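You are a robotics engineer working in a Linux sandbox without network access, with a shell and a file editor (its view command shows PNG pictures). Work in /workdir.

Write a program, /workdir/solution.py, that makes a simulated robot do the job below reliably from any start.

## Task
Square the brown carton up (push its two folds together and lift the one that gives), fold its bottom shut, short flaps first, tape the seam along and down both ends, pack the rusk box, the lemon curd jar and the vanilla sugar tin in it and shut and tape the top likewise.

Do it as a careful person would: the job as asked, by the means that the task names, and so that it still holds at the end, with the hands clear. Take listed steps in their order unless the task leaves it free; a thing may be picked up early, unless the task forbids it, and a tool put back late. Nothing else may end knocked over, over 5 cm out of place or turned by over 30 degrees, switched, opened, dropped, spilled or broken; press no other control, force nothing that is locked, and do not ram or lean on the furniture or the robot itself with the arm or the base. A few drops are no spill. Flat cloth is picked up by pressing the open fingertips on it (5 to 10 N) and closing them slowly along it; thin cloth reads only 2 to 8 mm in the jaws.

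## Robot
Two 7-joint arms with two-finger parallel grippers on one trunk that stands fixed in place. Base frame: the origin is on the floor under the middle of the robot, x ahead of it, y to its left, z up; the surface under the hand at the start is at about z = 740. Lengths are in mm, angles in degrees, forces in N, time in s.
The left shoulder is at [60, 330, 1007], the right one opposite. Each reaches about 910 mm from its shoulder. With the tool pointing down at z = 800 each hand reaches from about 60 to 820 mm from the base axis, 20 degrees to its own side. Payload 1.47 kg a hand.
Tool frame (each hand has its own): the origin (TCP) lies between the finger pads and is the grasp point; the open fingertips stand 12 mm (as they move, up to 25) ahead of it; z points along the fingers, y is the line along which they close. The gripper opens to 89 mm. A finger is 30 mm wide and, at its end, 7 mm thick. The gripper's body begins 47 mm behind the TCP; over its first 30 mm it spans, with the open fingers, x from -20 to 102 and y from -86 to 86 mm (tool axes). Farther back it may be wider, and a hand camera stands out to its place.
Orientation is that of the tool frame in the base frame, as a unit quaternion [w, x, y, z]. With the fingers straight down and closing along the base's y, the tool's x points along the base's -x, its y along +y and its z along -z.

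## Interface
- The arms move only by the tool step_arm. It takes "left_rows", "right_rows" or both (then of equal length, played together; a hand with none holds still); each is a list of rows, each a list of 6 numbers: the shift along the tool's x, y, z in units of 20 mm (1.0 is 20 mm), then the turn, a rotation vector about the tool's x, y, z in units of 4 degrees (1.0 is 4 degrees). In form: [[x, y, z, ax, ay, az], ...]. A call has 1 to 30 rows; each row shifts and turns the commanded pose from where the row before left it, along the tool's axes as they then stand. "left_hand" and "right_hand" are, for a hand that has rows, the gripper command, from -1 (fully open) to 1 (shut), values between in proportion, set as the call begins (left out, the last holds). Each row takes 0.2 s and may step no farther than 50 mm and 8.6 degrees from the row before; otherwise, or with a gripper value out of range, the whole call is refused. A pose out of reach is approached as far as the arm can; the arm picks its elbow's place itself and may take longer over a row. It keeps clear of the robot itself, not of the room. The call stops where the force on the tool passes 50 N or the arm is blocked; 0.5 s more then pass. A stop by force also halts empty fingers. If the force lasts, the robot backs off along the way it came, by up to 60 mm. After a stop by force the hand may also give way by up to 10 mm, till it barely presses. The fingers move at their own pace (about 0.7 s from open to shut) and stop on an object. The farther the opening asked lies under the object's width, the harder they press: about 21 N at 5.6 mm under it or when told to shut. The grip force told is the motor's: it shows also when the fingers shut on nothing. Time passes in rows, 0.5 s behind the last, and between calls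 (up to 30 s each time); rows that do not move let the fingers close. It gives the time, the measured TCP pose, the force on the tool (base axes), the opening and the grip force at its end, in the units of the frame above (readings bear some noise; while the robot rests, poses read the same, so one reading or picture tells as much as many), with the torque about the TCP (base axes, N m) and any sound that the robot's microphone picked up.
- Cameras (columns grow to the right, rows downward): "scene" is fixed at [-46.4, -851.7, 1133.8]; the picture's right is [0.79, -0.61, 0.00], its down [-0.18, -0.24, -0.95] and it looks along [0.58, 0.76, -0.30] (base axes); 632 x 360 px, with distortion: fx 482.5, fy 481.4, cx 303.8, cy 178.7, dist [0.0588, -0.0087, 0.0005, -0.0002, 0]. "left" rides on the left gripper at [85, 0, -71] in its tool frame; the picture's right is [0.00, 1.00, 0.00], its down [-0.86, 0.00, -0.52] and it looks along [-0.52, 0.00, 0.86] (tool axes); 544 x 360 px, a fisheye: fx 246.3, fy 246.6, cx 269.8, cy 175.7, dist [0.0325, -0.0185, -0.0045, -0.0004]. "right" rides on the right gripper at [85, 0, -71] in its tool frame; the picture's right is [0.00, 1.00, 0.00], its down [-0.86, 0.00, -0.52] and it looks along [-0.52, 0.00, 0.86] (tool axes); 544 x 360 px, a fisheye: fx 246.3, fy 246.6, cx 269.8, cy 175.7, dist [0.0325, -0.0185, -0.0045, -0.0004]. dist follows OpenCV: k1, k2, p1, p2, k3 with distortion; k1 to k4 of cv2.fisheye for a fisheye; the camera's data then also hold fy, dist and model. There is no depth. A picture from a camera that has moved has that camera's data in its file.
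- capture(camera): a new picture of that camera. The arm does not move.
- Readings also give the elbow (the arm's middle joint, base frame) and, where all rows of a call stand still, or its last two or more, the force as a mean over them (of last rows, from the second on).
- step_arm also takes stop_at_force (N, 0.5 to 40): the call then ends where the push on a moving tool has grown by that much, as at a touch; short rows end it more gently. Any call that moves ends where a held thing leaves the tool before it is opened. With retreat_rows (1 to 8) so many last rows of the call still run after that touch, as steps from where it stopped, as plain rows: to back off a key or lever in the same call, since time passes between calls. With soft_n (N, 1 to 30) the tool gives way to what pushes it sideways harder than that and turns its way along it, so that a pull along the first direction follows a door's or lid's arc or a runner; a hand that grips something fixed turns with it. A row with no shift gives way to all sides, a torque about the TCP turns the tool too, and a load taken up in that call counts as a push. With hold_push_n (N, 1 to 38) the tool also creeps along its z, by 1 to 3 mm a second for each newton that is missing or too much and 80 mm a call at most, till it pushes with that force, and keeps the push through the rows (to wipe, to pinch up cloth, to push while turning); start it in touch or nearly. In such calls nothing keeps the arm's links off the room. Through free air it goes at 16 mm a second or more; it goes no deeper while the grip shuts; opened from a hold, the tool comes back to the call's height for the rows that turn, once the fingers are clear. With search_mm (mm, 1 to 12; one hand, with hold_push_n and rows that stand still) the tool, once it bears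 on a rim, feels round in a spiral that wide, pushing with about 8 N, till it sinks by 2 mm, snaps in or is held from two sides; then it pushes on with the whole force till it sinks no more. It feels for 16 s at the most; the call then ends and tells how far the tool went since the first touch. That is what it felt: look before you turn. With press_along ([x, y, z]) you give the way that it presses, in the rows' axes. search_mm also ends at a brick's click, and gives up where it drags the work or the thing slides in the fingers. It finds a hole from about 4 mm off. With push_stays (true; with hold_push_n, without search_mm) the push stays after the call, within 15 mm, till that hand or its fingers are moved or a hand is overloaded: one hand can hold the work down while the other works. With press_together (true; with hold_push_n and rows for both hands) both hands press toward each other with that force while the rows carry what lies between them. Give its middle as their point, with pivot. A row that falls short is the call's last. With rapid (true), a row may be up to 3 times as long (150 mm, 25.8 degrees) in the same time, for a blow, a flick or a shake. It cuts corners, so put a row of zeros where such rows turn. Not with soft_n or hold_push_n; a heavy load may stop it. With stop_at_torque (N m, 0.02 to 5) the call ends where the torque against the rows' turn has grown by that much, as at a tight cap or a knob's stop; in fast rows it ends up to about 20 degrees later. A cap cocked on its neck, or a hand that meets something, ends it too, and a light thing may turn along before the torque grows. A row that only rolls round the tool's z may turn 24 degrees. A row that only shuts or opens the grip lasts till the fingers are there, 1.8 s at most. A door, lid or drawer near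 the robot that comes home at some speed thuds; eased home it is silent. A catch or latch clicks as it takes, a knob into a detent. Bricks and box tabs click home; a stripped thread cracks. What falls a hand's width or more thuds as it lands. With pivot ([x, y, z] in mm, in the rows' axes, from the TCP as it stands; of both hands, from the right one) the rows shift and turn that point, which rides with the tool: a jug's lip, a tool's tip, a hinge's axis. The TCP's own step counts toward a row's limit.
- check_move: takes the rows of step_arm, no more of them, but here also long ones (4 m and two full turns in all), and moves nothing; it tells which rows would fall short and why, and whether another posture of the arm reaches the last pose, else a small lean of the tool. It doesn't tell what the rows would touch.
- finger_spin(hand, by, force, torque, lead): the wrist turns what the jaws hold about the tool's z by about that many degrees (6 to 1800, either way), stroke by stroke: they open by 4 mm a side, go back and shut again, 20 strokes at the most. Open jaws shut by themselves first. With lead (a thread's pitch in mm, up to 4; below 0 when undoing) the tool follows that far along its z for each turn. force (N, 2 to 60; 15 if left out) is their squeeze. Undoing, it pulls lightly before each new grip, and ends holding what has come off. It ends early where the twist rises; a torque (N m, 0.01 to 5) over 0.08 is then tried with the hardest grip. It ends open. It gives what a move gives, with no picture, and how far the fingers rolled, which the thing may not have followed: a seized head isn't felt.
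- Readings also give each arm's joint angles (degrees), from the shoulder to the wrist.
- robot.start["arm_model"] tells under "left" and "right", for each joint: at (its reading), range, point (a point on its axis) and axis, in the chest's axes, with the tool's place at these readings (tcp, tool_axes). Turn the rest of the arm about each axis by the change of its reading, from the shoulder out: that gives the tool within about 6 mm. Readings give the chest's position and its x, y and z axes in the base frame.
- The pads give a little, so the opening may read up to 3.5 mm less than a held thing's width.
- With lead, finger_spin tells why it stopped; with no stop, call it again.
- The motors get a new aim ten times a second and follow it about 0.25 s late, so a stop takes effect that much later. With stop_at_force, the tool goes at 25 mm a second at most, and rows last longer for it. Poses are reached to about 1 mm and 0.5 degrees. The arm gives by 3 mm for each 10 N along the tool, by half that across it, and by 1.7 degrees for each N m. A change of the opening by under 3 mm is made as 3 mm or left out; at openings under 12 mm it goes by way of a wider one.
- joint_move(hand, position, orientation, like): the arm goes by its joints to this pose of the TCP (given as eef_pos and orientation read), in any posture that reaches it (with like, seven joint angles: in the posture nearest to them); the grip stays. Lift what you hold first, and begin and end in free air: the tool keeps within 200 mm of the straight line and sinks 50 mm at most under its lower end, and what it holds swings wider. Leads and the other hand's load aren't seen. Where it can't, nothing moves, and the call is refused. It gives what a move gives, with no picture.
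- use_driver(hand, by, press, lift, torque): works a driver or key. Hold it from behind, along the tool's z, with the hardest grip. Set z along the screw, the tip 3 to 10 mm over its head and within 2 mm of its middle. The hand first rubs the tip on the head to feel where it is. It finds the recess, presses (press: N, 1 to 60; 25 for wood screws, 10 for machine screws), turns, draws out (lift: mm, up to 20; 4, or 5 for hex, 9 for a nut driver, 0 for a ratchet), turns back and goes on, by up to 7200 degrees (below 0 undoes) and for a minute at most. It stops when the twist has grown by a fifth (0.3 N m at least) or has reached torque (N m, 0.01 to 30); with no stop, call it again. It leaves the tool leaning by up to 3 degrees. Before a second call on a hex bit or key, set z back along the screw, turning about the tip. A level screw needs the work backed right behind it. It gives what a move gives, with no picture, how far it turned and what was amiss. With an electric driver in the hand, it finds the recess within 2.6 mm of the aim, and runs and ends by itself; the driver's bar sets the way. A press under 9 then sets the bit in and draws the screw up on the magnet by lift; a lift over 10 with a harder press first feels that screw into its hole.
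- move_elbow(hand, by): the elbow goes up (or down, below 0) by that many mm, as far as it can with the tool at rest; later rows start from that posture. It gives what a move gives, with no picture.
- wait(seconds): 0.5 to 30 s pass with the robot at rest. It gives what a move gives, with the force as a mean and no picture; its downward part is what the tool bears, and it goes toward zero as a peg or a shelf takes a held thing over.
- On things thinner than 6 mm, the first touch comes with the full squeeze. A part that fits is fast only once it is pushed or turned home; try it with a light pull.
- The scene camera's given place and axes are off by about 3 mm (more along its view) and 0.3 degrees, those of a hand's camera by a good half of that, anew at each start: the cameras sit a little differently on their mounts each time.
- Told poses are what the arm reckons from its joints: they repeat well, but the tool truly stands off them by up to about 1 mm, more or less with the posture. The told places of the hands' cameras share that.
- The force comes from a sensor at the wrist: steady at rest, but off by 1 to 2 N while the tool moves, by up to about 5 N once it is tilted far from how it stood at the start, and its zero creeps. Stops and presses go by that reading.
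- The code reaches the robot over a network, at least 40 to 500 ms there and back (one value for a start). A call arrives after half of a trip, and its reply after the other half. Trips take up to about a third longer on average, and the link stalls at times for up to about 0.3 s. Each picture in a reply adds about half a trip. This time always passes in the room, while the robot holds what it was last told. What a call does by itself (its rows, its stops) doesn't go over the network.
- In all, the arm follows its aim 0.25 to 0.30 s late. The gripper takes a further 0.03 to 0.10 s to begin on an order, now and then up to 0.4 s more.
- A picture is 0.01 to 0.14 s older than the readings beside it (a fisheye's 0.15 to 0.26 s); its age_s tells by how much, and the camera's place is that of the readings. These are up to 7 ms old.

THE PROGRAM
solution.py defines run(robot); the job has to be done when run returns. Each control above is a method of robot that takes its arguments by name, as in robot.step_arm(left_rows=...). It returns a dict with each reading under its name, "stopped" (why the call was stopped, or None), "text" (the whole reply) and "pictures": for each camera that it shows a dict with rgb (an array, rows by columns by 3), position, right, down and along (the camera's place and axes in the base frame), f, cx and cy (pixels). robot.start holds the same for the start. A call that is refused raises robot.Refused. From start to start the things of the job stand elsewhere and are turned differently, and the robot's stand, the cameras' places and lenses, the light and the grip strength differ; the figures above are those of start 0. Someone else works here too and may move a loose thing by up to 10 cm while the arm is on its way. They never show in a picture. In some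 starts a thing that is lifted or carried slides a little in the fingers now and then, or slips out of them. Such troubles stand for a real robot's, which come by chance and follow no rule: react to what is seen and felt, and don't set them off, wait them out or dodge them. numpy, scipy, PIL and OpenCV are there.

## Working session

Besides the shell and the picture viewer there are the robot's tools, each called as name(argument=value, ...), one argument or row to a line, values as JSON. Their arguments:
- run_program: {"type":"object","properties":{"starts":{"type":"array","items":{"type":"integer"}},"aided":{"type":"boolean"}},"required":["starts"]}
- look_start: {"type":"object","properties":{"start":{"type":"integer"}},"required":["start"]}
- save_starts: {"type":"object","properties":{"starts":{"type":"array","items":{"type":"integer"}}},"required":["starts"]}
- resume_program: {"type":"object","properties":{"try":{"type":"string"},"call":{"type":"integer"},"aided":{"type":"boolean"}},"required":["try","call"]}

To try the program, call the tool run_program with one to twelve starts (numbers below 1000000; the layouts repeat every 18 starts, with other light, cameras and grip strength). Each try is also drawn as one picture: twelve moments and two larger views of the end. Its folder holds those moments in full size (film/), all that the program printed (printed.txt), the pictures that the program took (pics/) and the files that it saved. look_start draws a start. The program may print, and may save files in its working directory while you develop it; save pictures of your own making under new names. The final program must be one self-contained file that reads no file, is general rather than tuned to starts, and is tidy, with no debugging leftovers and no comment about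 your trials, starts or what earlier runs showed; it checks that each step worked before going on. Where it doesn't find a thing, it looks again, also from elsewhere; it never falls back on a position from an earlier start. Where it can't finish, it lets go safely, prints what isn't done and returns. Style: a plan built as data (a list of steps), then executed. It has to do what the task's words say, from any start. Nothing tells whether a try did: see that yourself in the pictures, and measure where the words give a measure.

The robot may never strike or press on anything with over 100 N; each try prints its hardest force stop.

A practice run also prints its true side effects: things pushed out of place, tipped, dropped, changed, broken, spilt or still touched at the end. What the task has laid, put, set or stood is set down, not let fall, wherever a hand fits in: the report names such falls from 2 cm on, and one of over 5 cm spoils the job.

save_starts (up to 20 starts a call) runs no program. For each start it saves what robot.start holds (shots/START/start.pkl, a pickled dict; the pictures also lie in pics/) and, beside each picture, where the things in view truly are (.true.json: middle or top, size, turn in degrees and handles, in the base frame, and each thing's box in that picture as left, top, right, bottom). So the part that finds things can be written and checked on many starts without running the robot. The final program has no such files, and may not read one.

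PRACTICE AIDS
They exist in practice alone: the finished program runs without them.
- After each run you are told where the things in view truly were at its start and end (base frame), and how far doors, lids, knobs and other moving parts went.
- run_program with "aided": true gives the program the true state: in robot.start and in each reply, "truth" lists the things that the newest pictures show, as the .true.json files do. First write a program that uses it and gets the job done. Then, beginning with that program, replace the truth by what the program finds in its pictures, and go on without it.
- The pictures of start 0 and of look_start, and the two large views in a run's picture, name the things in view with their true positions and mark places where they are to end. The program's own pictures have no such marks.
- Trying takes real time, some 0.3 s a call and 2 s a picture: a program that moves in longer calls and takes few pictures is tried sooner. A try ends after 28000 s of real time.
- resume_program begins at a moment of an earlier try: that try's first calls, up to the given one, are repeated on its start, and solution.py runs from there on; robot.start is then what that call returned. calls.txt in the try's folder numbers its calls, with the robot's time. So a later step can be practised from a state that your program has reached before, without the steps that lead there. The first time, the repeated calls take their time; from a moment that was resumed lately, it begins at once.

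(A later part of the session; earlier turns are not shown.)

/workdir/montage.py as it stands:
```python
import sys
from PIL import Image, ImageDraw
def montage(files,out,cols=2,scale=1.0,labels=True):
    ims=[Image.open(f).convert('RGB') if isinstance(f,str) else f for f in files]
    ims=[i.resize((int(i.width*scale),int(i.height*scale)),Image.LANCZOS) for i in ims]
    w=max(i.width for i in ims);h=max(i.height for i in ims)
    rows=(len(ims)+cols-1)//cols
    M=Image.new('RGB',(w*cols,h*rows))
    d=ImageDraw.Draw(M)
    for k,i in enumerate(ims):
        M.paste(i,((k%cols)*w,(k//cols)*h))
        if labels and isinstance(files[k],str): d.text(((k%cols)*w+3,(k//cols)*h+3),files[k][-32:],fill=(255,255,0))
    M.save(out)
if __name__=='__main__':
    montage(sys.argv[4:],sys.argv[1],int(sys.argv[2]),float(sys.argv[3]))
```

View /workdir/tmp/m.png

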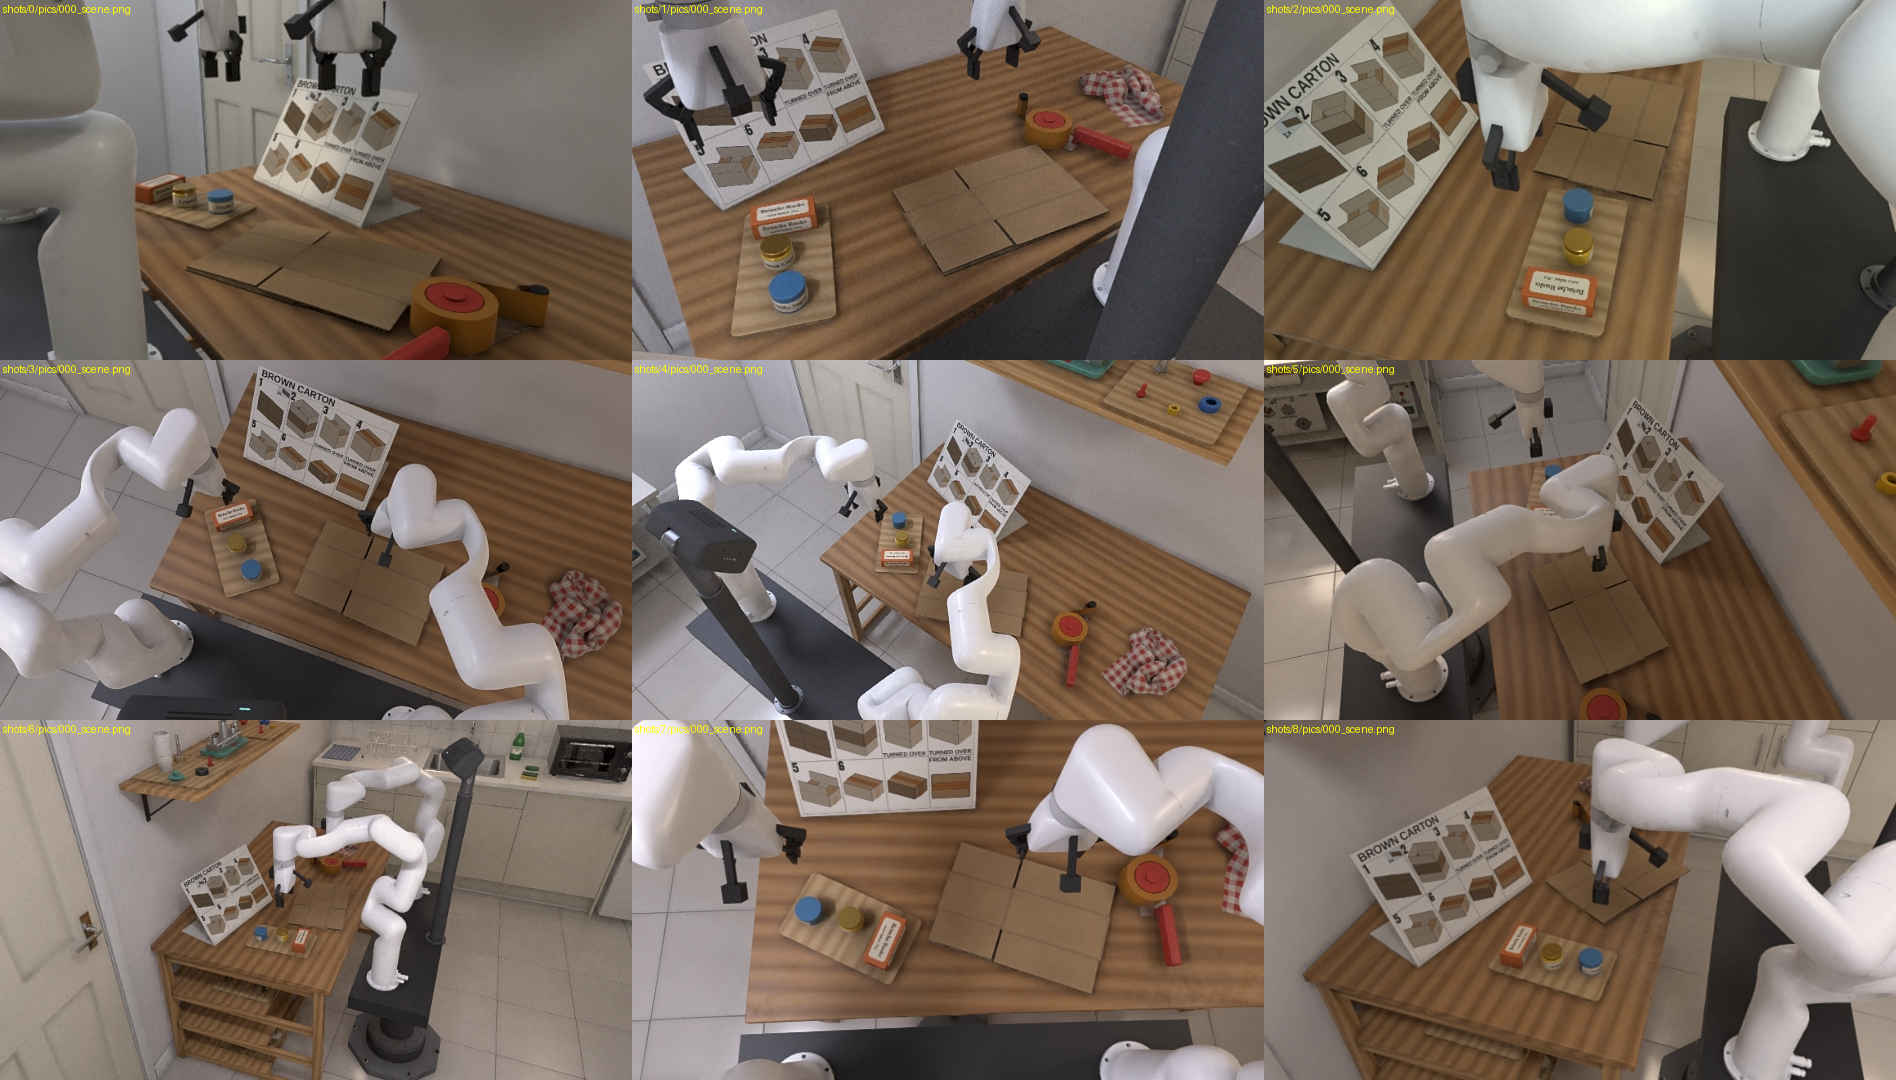

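View /workdir/tmp/m2.png

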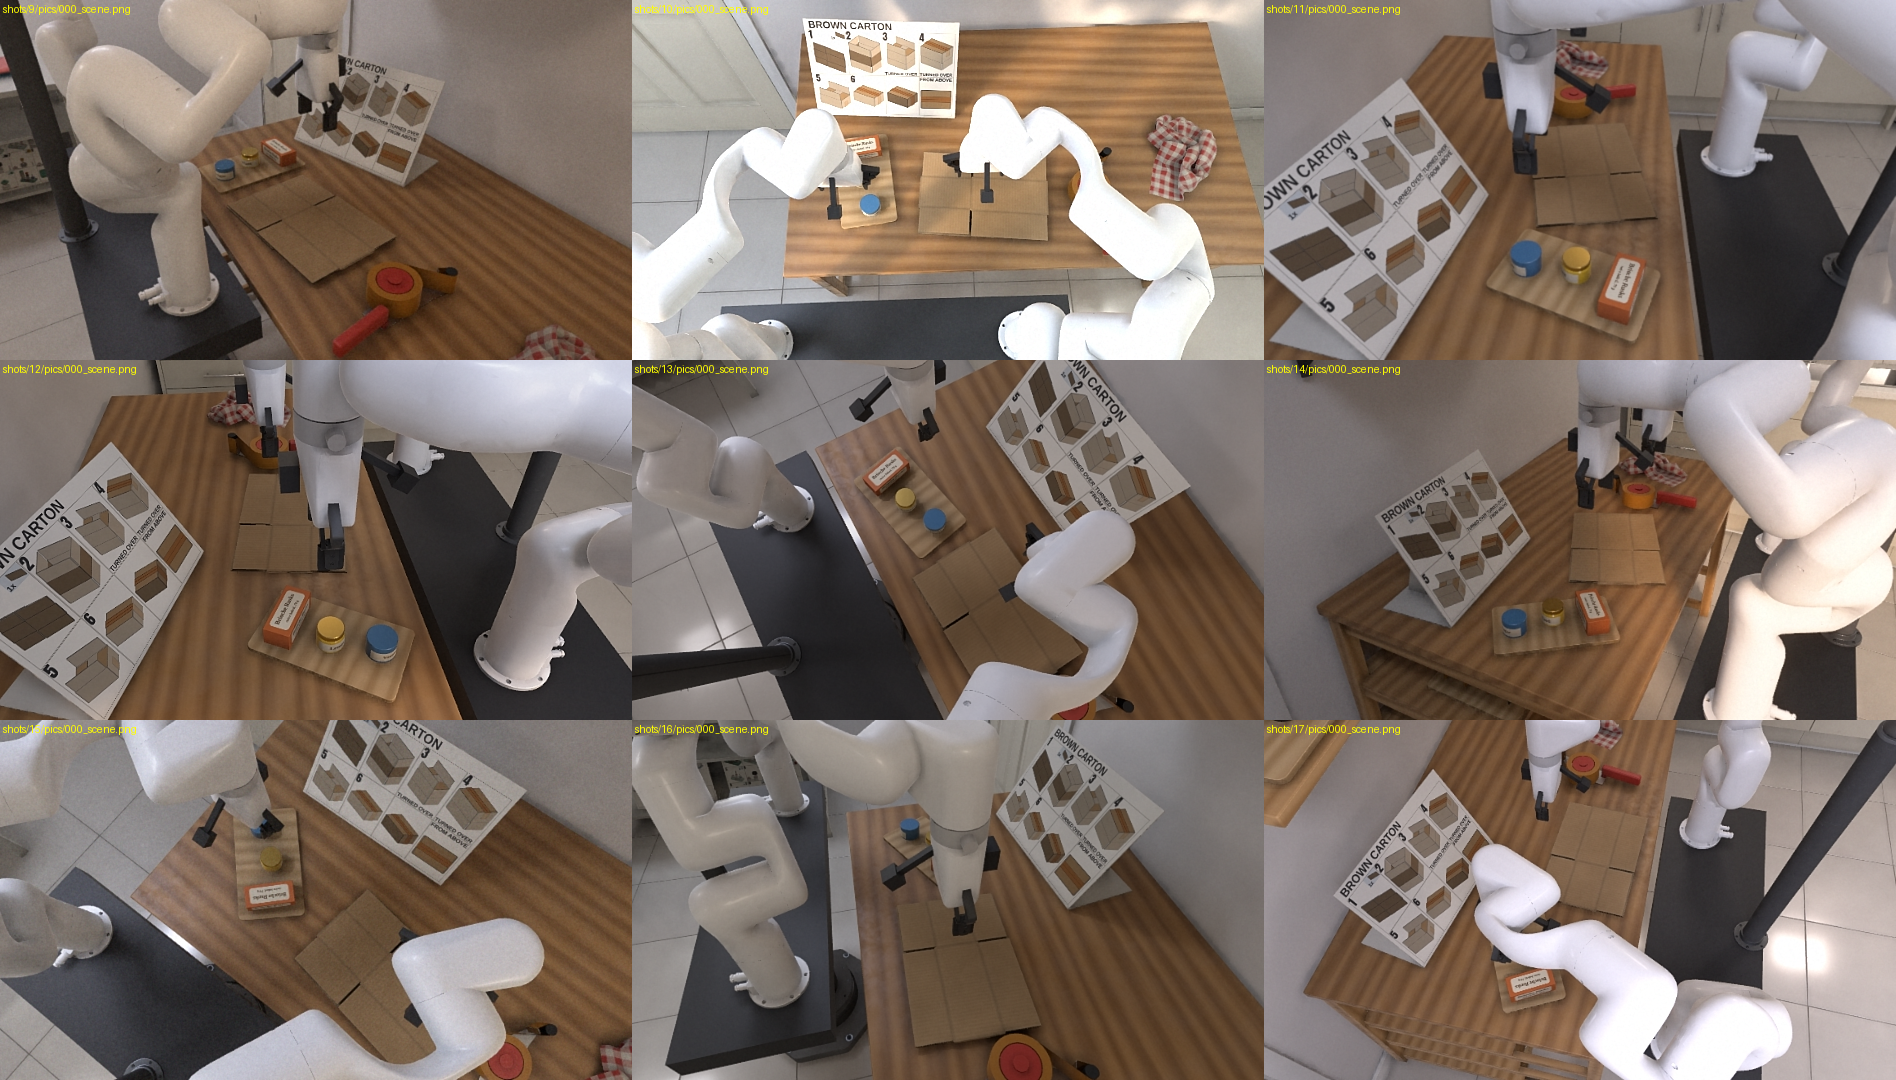

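```bash
cd /workdir; cat > solution.py <<'E'
import numpy as np, os, pickle, sys
from scipy.spatial.transform import Rotation as Rot
from PIL import Image

def pose(r,h):
    q=r[h+'_orientation']
    return np.array(r[h+'_eef_pos'],float), Rot.from_quat([q[1],q[2],q[3],q[0]]).as_matrix()
def frame(z,x):
    z=np.array(z,float);z/=np.linalg.norm(z);x=np.array(x,float);x-=z*(x@z);x/=np.linalg.norm(x)
    return np.column_stack([x,np.cross(z,x),z])
def rows_to(p0,R0,p1,R1,v=40,w=7):
    rv=Rot.from_matrix(R0.T@R1).as_rotvec()
    n=int(max(1,np.ceil(np.linalg.norm(p1-p0)/v),np.ceil(np.degrees(np.linalg.norm(rv))/w)))
    rows=[];R=R0
    for i in range(n):
        rows.append(list(R.T@(p1-p0)/n/20)+list(np.degrees(rv)/n/4))
        R=R@Rot.from_rotvec(rv/n).as_matrix()
    return rows
def run(robot):
    print(os.getcwd(), os.listdir('.'), os.path.exists('/workdir/montage.py'), sys.version)
    print([a for a in dir(robot) if not a.startswith('_')])
    st={'r':robot.start}
    def go(h,p,R):
        rows=rows_to(*pose(st['r'],h),np.array(p,float),R)
        for i in range(0,len(rows),30):
            st['r']=robot.step_arm(**{h+'_rows':rows[i:i+30]})
        print(h,p,st['r'][h+'_eef_pos'],st['r']['stopped'],st['r']['clock'],list(st['r'].get('pictures',{}).keys()))
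    def cap(c):
        r=robot.capture(camera=c)
        return r
    def look(h,cam,target,up):
        a=np.array(target,float)-cam;a/=np.linalg.norm(a)
        d=-np.array(up,float);d-=a*(d@a);d/=np.linalg.norm(d)
        Rc=np.column_stack([np.cross(d,a),d,a])
        Rt=np.column_stack([[0,1,0],[-0.855,0,-0.519],[-0.519,0,0.855]])
        R=Rc@Rt.T
        R=frame(R[:,2],R[:,0])
        go(h,np.array(cam)-R@np.array([85,0,-71.]),R)
        r=cap(h)
        return r
    r=look('left',np.array([470,23,990.]),[698,23,873],[-1,0,-1])
    print(r['text']); print(r.keys())
    print(st['r']['text'])
    look('left',np.array([520,120,970.]),[698,120,873],[-1,0,-1])
    look('left',np.array([520,-80,970.]),[698,-80,873],[-1,0,-1])
    go('left',[400,200,1050],frame([0,0,-1],[-1,0,0]))
    look('right',np.array([400,-270,1050.]),[420,-270,740],[-1,0,0])
    look('right',np.array([430,-560,1000.]),[431,-560,740],[-1,0,0])
    look('right',np.array([480,-560,920.]),[500,-560,740],[-1,0,0])
    look('right',np.array([300,-560,950.]),[450,-560,760],[-1,0,0])
    look('right',np.array([450,-700,920.]),[450,-560,760],[0,-1,0])
    look('right',np.array([450,-420,920.]),[450,-560,760],[0,1,0])
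    print(robot.check_move(right_rows=[[0,0,-30,0,0,0]])['text'])
E
```

```text
(no output)
```

run_program(
  starts=[0],
  aided=true,
)

```text
start 0: the program ran to its end; ended at 24 s after 20 calls; force stops 0; side effects: none; picture: runs/002_start0/film.png
truly, at the start (base frame, mm): brown carton middle [399.0, -190.0, 742.0], turned -68.0 degrees; rusk box middle [342.0, 223.0, 770.0], turned 23.0 degrees; brown carton inside top [357.0, -207.0, 818.0], turned -68.0 degrees; lemon curd jar middle [363.0, 135.0, 772.0], turned 20.0 degrees; vanilla sugar tin middle [412.0, 57.0, 770.0], turned 20.0 degrees; brown carton back wall middle [455.0, -328.0, 751.0], turned to 178.0 degrees (shut 90.0, open 0.0); gift board middle [372.0, 138.0, 745.0], turned 20.0 degrees; brown carton back top flap middle [538.0, -295.0, 751.0], turned to 0.0 degrees (shut 90.0, open 0.0); brown carton back bottom flap middle [373.0, -362.0, 751.0], turned to 0.0 degrees (shut 90.0, open 0.0); brown carton right top flap middle [547.0, -329.0, 744.0], turned to -0.0 degrees (shut 90.0, open 0.0); brown carton right bottom flap middle [390.0, -393.0, 744.0], turned to -0.0 degrees (shut 90.0, open 0.0); carton leaflet middle [698.0, 23.0, 873.0], turned -90.0 degrees; brown carton left wall middle [385.0, -157.0, 748.0], turned to 2.0 degrees (shut 90.0, open 0.0); brown carton front top flap middle [481.0, -156.0, 742.0], turned to 0.0 degrees (shut 90.0, open 0.0); brown carton front bottom flap middle [316.0, -223.0, 742.0], turned to 0.0 degrees (shut 90.0, open 0.0); brown carton left top flap middle [464.0, -125.0, 748.0], turned to 0.0 degrees (shut 90.0, open 0.0)
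truly, at the end (base frame, mm): red tape gun middle [421.0, -525.0, 769.0], turned 2.0 degrees; brown carton back bottom flap middle [373.0, -362.0, 751.0], turned to 0.0 degrees (shut 90.0, open 0.0); brown carton back wall middle [455.0, -328.0, 751.0], turned to 178.0 degrees (shut 90.0, open 0.0); brown carton back top flap middle [538.0, -295.0, 751.0], turned to 0.0 degrees (shut 90.0, open 0.0); checked napkin middle [525.0, -794.0, 758.0], its own corners [[562.0, -761.0, 741.0], [621.0, -852.0, 741.0], [537.0, -891.0, 741.0], [395.0, -685.0, 741.0]], 28% lying open; brown carton front top flap middle [481.0, -156.0, 742.0], turned to 0.0 degrees (shut 90.0, open 0.0); brown carton left top flap middle [464.0, -125.0, 748.0], turned to 0.0 degrees (shut 90.0, open 0.0); carton leaflet middle [698.0, 23.0, 873.0], turned -90.0 degrees
truly, parts that move: brown carton back wall turns from 90 (shut) to 0 (open) degrees: 178 at the start, 178 to 178 on the way, 178 at the end; brown carton back top flap turns from 90 (shut) to 0 (open) degrees: 0 at the start, 0 to 0 on the way, 0 at the end; brown carton back bottom flap turns from 90 (shut) to 0 (open) degrees: 0 at the start, 0 to 0 on the way, 0 at the end; brown carton right top flap turns from 90 (shut) to 0 (open) degrees: -0 at the start, -0 to -0 on the way, -0 at the end; brown carton right bottom flap turns from 90 (shut) to 0 (open) degrees: -0 at the start, -0 to -0 on the way, -0 at the end; brown carton left wall turns from 90 (shut) to 0 (open) degrees: 2 at the start, 2 to 2 on the way, 2 at the end; brown carton front top flap turns from 90 (shut) to 0 (open) degrees: 0 at the start, 0 to 0 on the way, 0 at the end; brown carton front bottom flap turns from 90 (shut) to 0 (open) degrees: 0 at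 the start, 0 to 0 on the way, 0 at the end
/workdir/runs/002_start0 ['.link', 'solution.py', 'printed.txt', 'pics'] True 3.13.15 (main, Aug  5 2026, 12:25:43) [GCC 15.3.0]
['Refused', 'start']
left [579.59325248  23.         974.02129509] [579.6, 23.1, 973.4] None 1.8 []
taken
dict_keys(['stopped', 'text', 'taken', 'truth', 'pictures'])
clock: 1.8
left_eef_pos: [579.6, 23.1, 973.4]
left_orientation: [0.271, -0.002, 0.963, 0.0]
left_force: [-0.4, -0.1, -1.3]
left_ft_torque: [0.03, -0.15, 0.02]
left_width: 88.8
left_finger_force: 0.0
left_joint angles: [30.5, 10.0, 4.0, 113.3, -32.8, 34.4, -121.8]
left_elbow: [146.0, 274.9, 1285.9]
right_eef_pos: [449.1, -302.7, 1053.4]
right_orientation: [0.0, 0.0, 1.0, 0.0]
right_force: [0.0, 0.4, -0.1]
right_ft_torque: [-0.06, 0.01, 0.0]
right_width: 88.8
right_finger_force: 0.0
right_joint angles: [63.1, -28.1, -47.2, 119.5, -20.5, 81.0, -157.3]
right_elbow: [46.0, -443.1, 1282.1]
left joints allow a turn about the tool's z of: [50.0, -300.0]
chest position: [-0.2, -0.2, 1007.0]
chest axes: [[1.0, -0.0001, 0.0], [0.0001, 1.0, 0.0], [0.0, 0.0, 1.0]]
left [629.16267422 120.         951.30479856] [629.5, 118.6, 952.2] None 4.0 []
left [629.16267422 -80.         951.30479856] [630.4, -77.9, 950.9] None 6.7 []
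left [400, 200, 1050] [399.7, 198.2, 1051.0] None 10.3 []
right [ 442.49202233 -270.          947.72376601] [442.2, -269.8, 947.3] None 12.3 []
right [ 466.22189573 -560.          895.33876425] [467.0, -560.1, 897.1] None 14.8 []
right [ 527.17320769 -560.          819.79676414] [526.4, -560.0, 819.1] None 16.4 []
right [ 393.05236691 -560.          889.93955535] [392.6, -560.6, 891.4] None 18.2 []
right [ 450.         -604.03225433  864.7171655 ] [402.2, -565.6, 886.6] None 19.9 []
right [ 450.         -515.96774567  864.7171655 ] [449.6, -515.9, 864.4] None 23.8 []
right hand would fall short: row 1 (row 1: the arm is stretched; short by 129.0 mm and 0.0 degrees; no clear posture reaches the last pose from here)
```

```bash
cd /workdir; ls -R runs/002_start0; cat runs/002_start0/calls.txt | cut -c1-250; cd runs/002_start0/pics; python3 /workdir/montage.py /workdir/tmp/m.png 3 1.15 $(ls *.png | grep -v ^000)
```

```text
runs/002_start0:
calls.txt
film
film.png
pics
printed.txt
solution.py

runs/002_start0/film:
00_0s.png
01_0s.png
02_7s.png
03_7s.png
04_12s.png
05_12s.png
06_18s.png
07_18s.png
08_24s.png
09_24s.png
10_24s.png
11_24s.png

runs/002_start0/pics:
000_left.json
000_left.png
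000_right.json
000_right.png
000_scene.json
000_scene.png
002_left.json
002_left.png
004_left.json
004_left.png
007_left.json
007_left.png
011_right.json
011_right.png
013_right.json
013_right.png
015_right.json
015_right.png
018_right.json
018_right.png
020_right.json
020_right.png
023_right.json
023_right.png
1 1.8 s step_arm
2 1.9 s capture
3 4.0 s step_arm
4 4.1 s capture
5 6.7 s step_arm
6 6.8 s capture
7 10.3 s step_arm
8 12.3 s step_arm
9 12.5 s capture
10 14.8 s step_arm
11 15.0 s capture
12 16.4 s step_arm
13 16.5 s capture
14 18.2 s step_arm
15 18.3 s capture
16 19.9 s step_arm
17 20.0 s capture
18 23.8 s step_arm
19 23.9 s capture
20 24.1 s check_move
```

View /workdir/tmp/m.png

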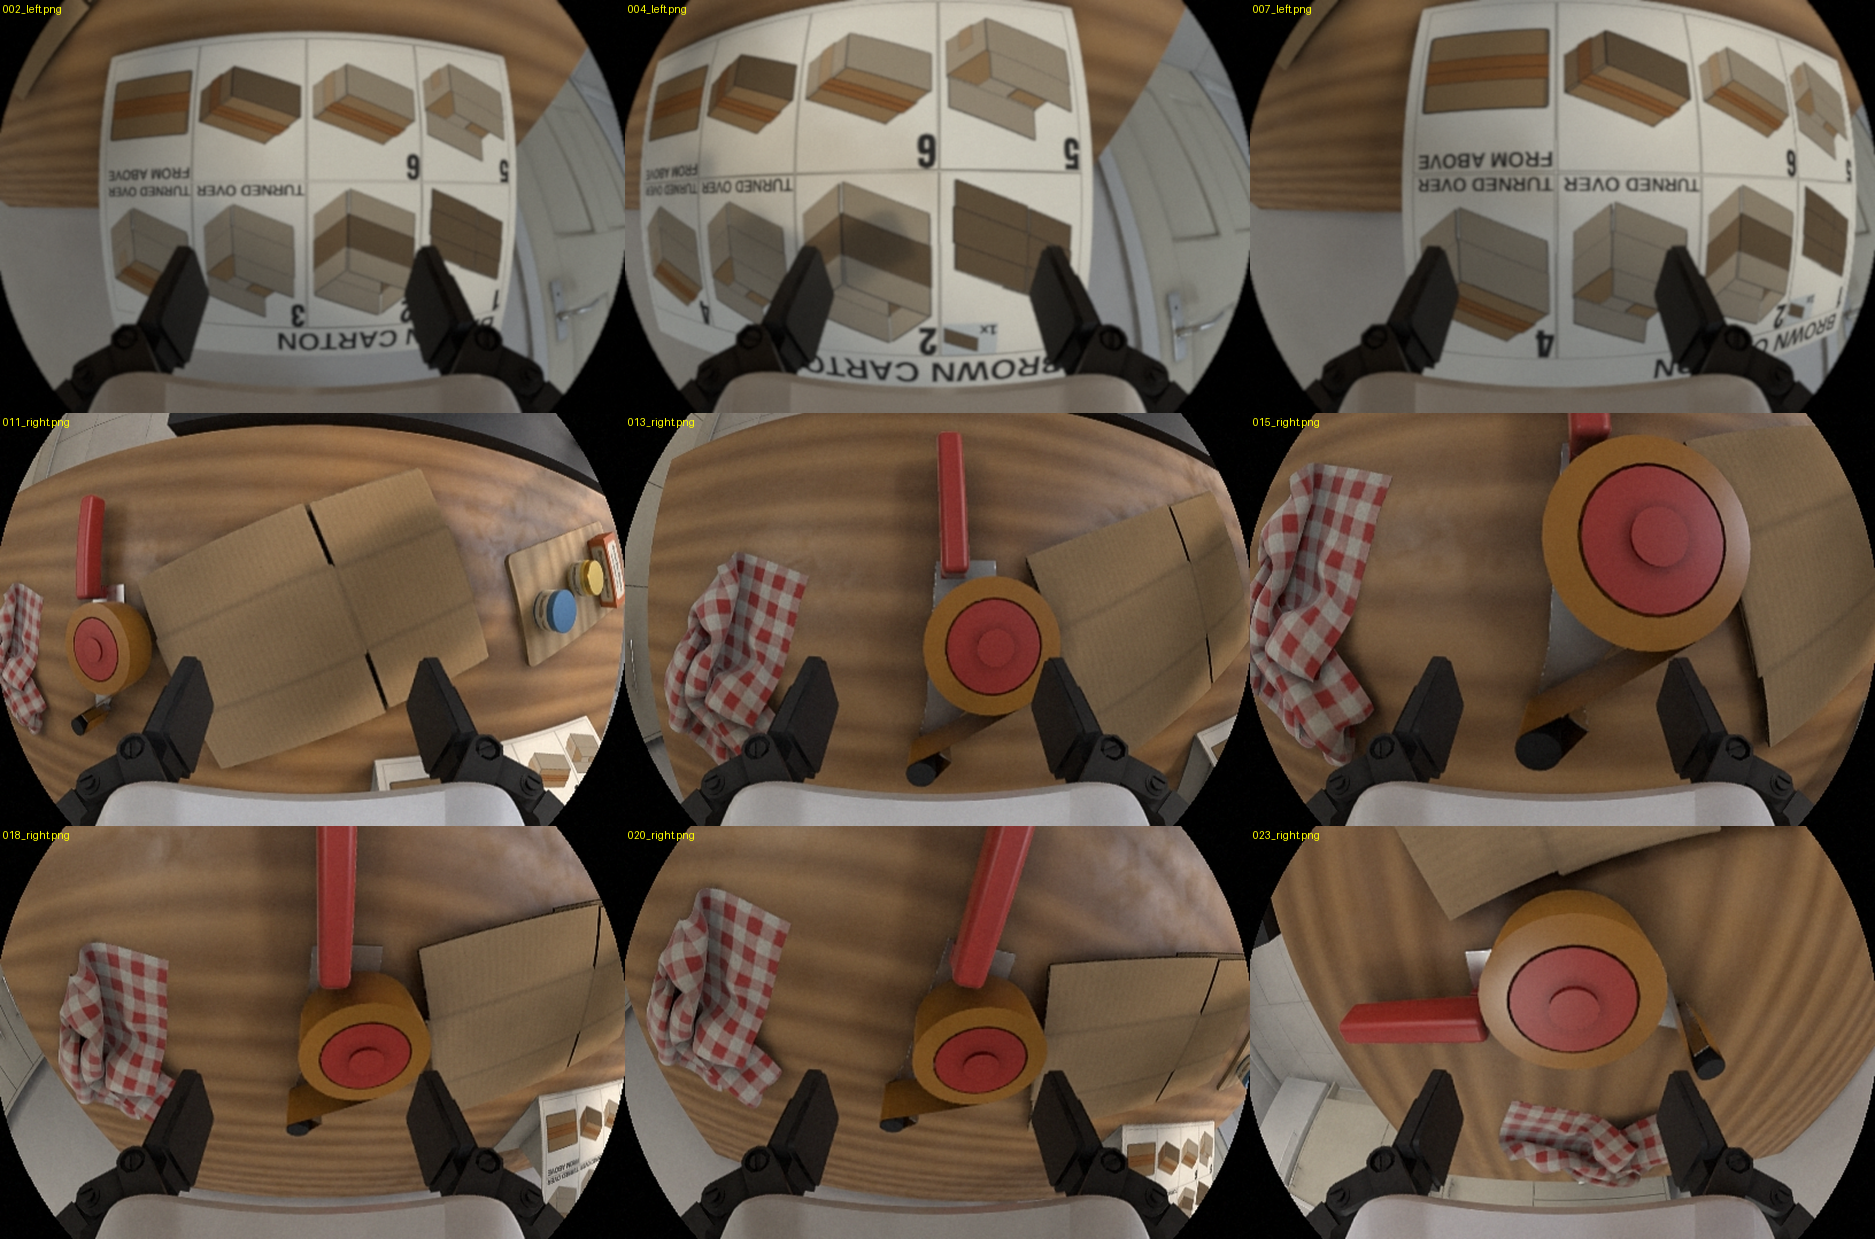

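View /workdir/runs/002_start0/film.png

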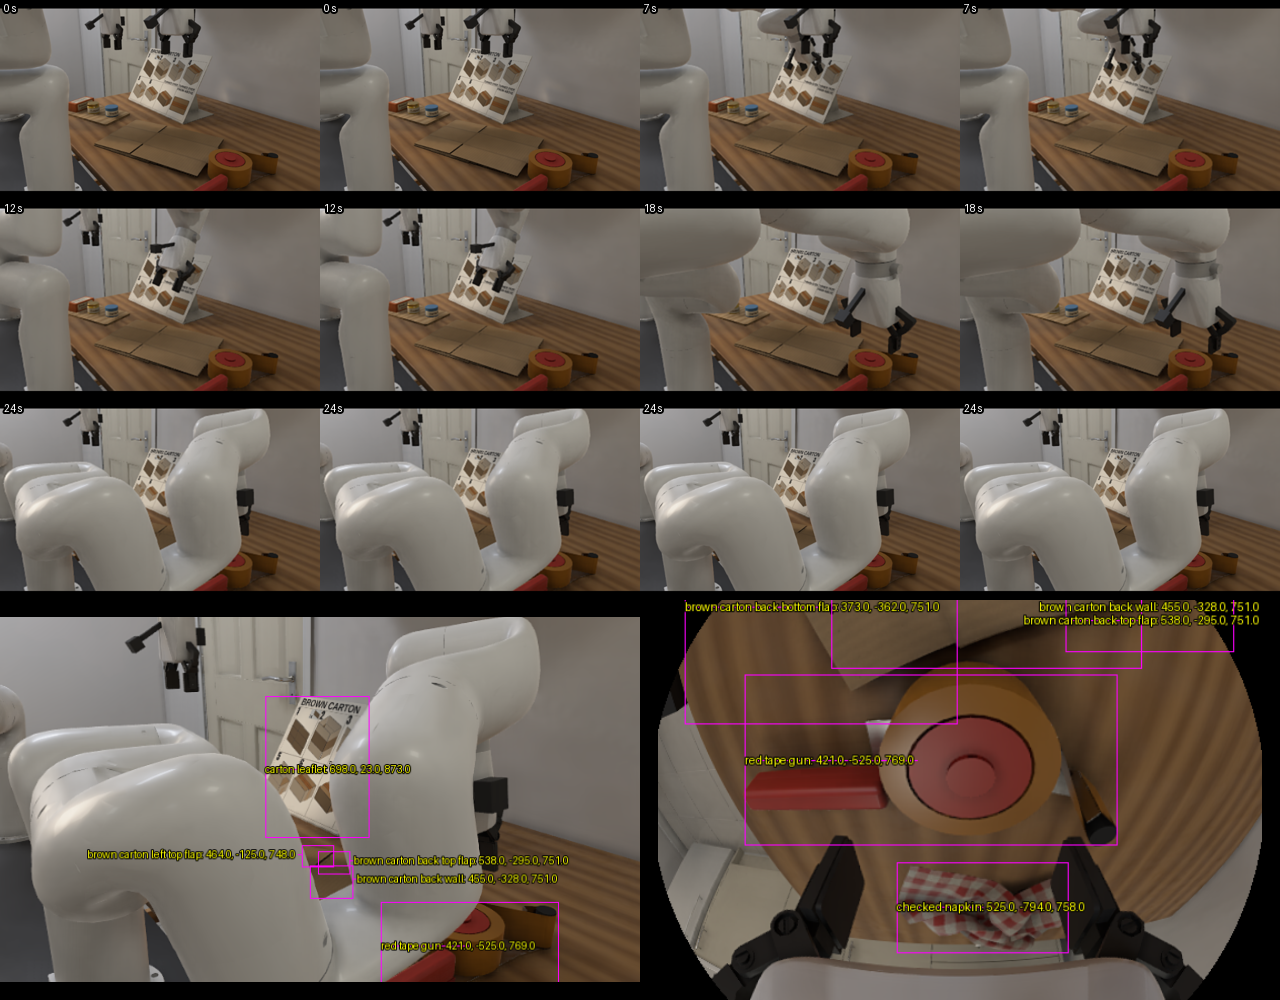

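```bash
cd /workdir; cat > cam.py <<'E'
import numpy as np, json, cv2
from PIL import Image
def load(path):
    d=json.load(open(path.replace('.png','.json')))
    for k in ['position','right','down','along','dist']: d[k]=np.array(d[k],float)
    d['rgb']=np.array(Image.open(path).convert('RGB'))
    return d
def project(c,P):
    P=np.asarray(P,float);D=P-c['position']
    x,y,z=D@c['right'],D@c['down'],D@c['along']
    k=c['dist']
    if c['model']=='fisheye':
        r=np.hypot(x,y)+1e-9;t=np.arctan2(r,z);t2=t*t
        td=t*(1+k[0]*t2+k[1]*t2**2+k[2]*t2**3+k[3]*t2**4)
        td=np.where(t>1.35,10,td)
        u,v=x/r*td,y/r*td
    else:
        a,b=x/z,y/z;r2=a*a+b*b;s=1+k[0]*r2+k[1]*r2*r2+k[4]*r2**3
        u=a*s+2*k[2]*a*b+k[3]*(r2+2*a*a);v=b*s+k[2]*(r2+2*b*b)+2*k[3]*a*b
    return np.stack([c['cx']+c['f']*u,c['cy']+c['fy']*v],-1)
def rays(c,uv):
    uv=np.asarray(uv,float);u=(uv[...,0]-c['cx'])/c['f'];v=(uv[...,1]-c['cy'])/c['fy'];k=c['dist']
    if c['model']=='fisheye':
        td=np.hypot(u,v)+1e-9;t=td.copy()
        for _ in range(12):
            t2=t*t;t=td/(1+k[0]*t2+k[1]*t2**2+k[2]*t2**3+k[3]*t2**4)
        x,y,z=np.sin(t)*u/td,np.sin(t)*v/td,np.cos(t)
    else:
        x,y=u.copy(),v.copy()
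        for _ in range(10):
            r2=x*x+y*y;s=1+k[0]*r2+k[1]*r2*r2;x,y=u/s,v/s
        z=np.ones_like(x)
    d=x[...,None]*c['right']+y[...,None]*c['down']+z[...,None]*c['along']
    return d/np.linalg.norm(d,axis=-1,keepdims=True)
def hit(c,uv,z):
    d=rays(c,uv);return c['position']+d*((z-c['position'][2])/d[...,2])[...,None]
def plane(c,o,eu,ev,w,h,s=1.0):
    U,V=np.meshgrid(np.arange(w)*s,np.arange(h)*s)
    P=np.asarray(o,float)+U[...,None]*np.asarray(eu,float)+V[...,None]*np.asarray(ev,float)
    m=project(c,P).astype(np.float32)
    return cv2.remap(c['rgb'],m[...,0],m[...,1],cv2.INTER_CUBIC)
def tri(obs):
    A=np.zeros((3,3));b=np.zeros(3)
    for c,uv in obs:
        d=rays(c,uv);M=np.eye(3)-np.outer(d,d);A+=M;b+=M@c['position']
    return np.linalg.solve(A,b)
E
python3 - <<'E'
from cam import *
from montage import montage
ims=[]
for n in ['004','007','002']:
    c=load(f'runs/002_start0/pics/{n}_left.png')
    ev=np.array([-0.42,0,-0.9])
    ims.append(Image.fromarray(plane(c,np.array([670,243,873])-ev*160,[0,-1,0],ev,900,640,0.5)))
ims.append(Image.open('shots/11/pics/000_scene.png').crop((0,60,260,360)).rotate(-50,expand=True).resize((900,900)).crop((0,130,900,770)))
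montage(ims,'tmp/m.png',2)
E
```

```text
(no output)
```

View /workdir/tmp/m.png

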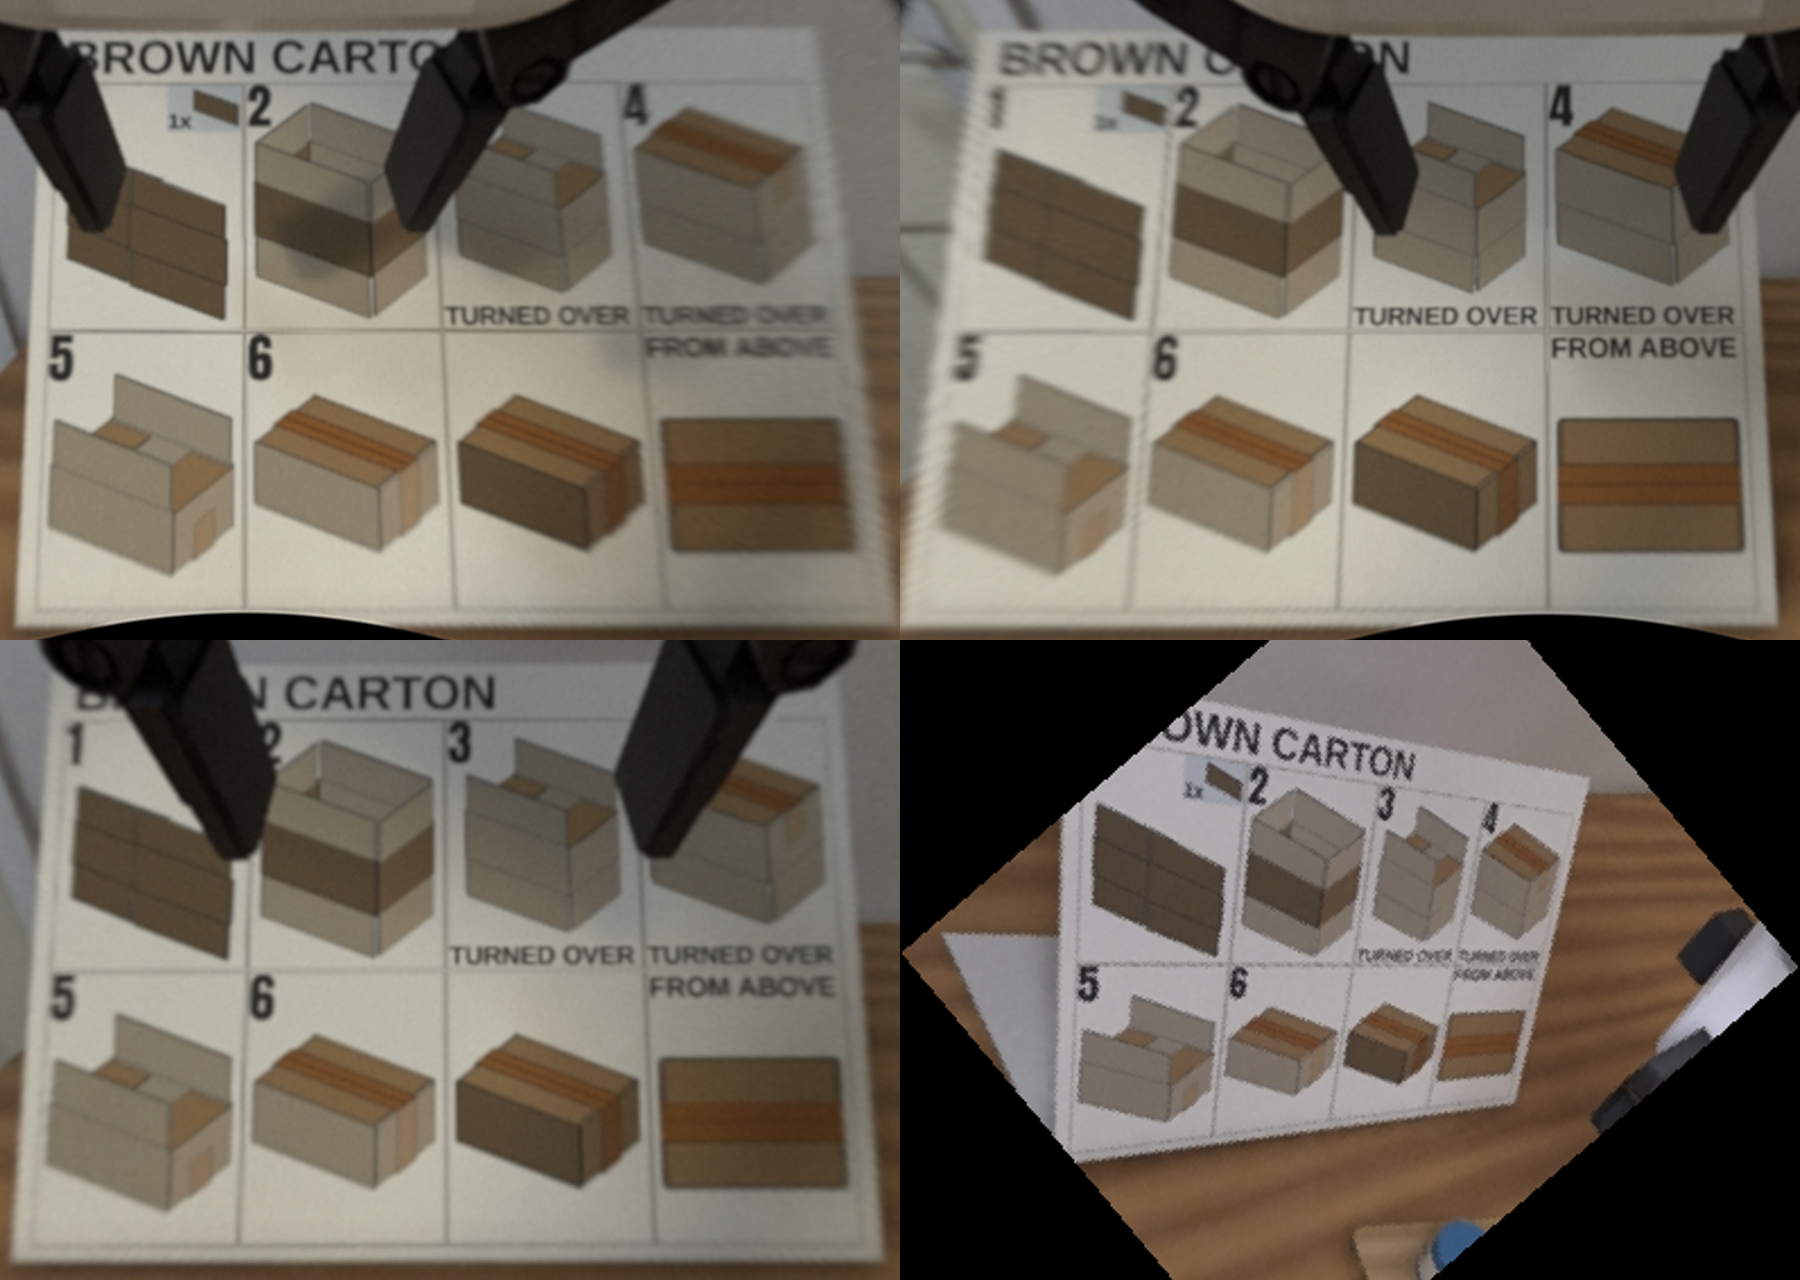

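```bash
cd /workdir; cat > dev.py <<'E'
import numpy as np
from scipy.spatial.transform import Rotation as Rot
def pose(r,h):
    q=r[h+'_orientation']
    return np.array(r[h+'_eef_pos'],float), Rot.from_quat([q[1],q[2],q[3],q[0]]).as_matrix()
def frame(z,x):
    z=np.array(z,float);z/=np.linalg.norm(z);x=np.array(x,float);x-=z*(x@z);x/=np.linalg.norm(x)
    return np.column_stack([x,np.cross(z,x),z])
def rows_to(p0,R0,p1,R1,v=40,w=7):
    rv=Rot.from_matrix(R0.T@R1).as_rotvec()
    n=int(max(1,np.ceil(np.linalg.norm(p1-p0)/v),np.ceil(np.degrees(np.linalg.norm(rv))/w)))
    rows=[];R=R0
    for i in range(n):
        rows.append(list(R.T@(p1-p0)/n/20)+list(np.degrees(rv)/n/4))
        R=R@Rot.from_rotvec(rv/n).as_matrix()
    return rows
E
cat > solution.py <<'E'
import sys; sys.path.insert(0,'/workdir')
from dev import *
def run(robot):
    st={'r':robot.start}
    def go(h,p,R):
        rows=rows_to(*pose(st['r'],h),np.array(p,float),R)
        for i in range(0,len(rows),30):
            st['r']=robot.step_arm(**{h+'_rows':rows[i:i+30]})
        print(h,np.round(p,1),st['r'][h+'_eef_pos'],st['r']['stopped'],st['r']['clock'],st['r'][h+'_joint angles'])
    def look(h,cam,target,up,off=0):
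        a=np.array(target,float)-cam;a/=np.linalg.norm(a)
        d=-np.array(up,float);d-=a*(d@a);d/=np.linalg.norm(d)
        Rc=np.column_stack([np.cross(d,a),d,a])@Rot.from_euler('x',-off,degrees=True).as_matrix()
        Rt=np.column_stack([[0,1,0],[-0.855,0,-0.519],[-0.519,0,0.855]])
        R=Rc@Rt.T
        R=frame(R[:,2],R[:,0])
        go(h,np.array(cam)-R@np.array([85,0,-71.]),R)
        return robot.capture(camera=h)
    def at(h,p,z,x):
        go(h,p,frame(z,x)); return robot.capture(camera=h)
    D=[0,0,-1]
    at('right',[580,-560,900],[.5,0,-.86],[-1,0,0])
    at('right',[630,-560,840],[.5,0,-.86],[-1,0,0])
    at('right',[690,-560,820],[.1,0,-1],[-1,0,0])
    at('right',[690,-620,800],D,[-1,0.3,0])
    at('right',[600,-600,860],D,[0,1,0])
    at('right',[550,-640,860],D,[0,1,0])
    at('right',[550,-640,860],D,[1,1,0])
    at('right',[580,-620,830],D,[1,0,0])
    at('right',[610,-570,830],[-.3,0,-1],[1,0,0])
    at('right',[630,-570,790],[-.6,0,-1],[1,0,0])
    at('right',[580,-620,880],D,[1,0,0])
    at('right',[550,-640,880],D,[0,1,0])
    at('right',[550,-640,880],D,[-1,0,0])
    at('right',[550,-640,880],D,[-1,-1,0])
    at('right',[550,-620,830],D,[0,-1,0])
    at('right',[550,-640,800],[0,0.5,-1],[0,-1,0])
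    at('right',[450,-640,800],[0,0.5,-1],[0,-1,0])
    at('right',[340,-630,800],[0,0.5,-1],[0,-1,0])
E
```

```text
(no output)
```

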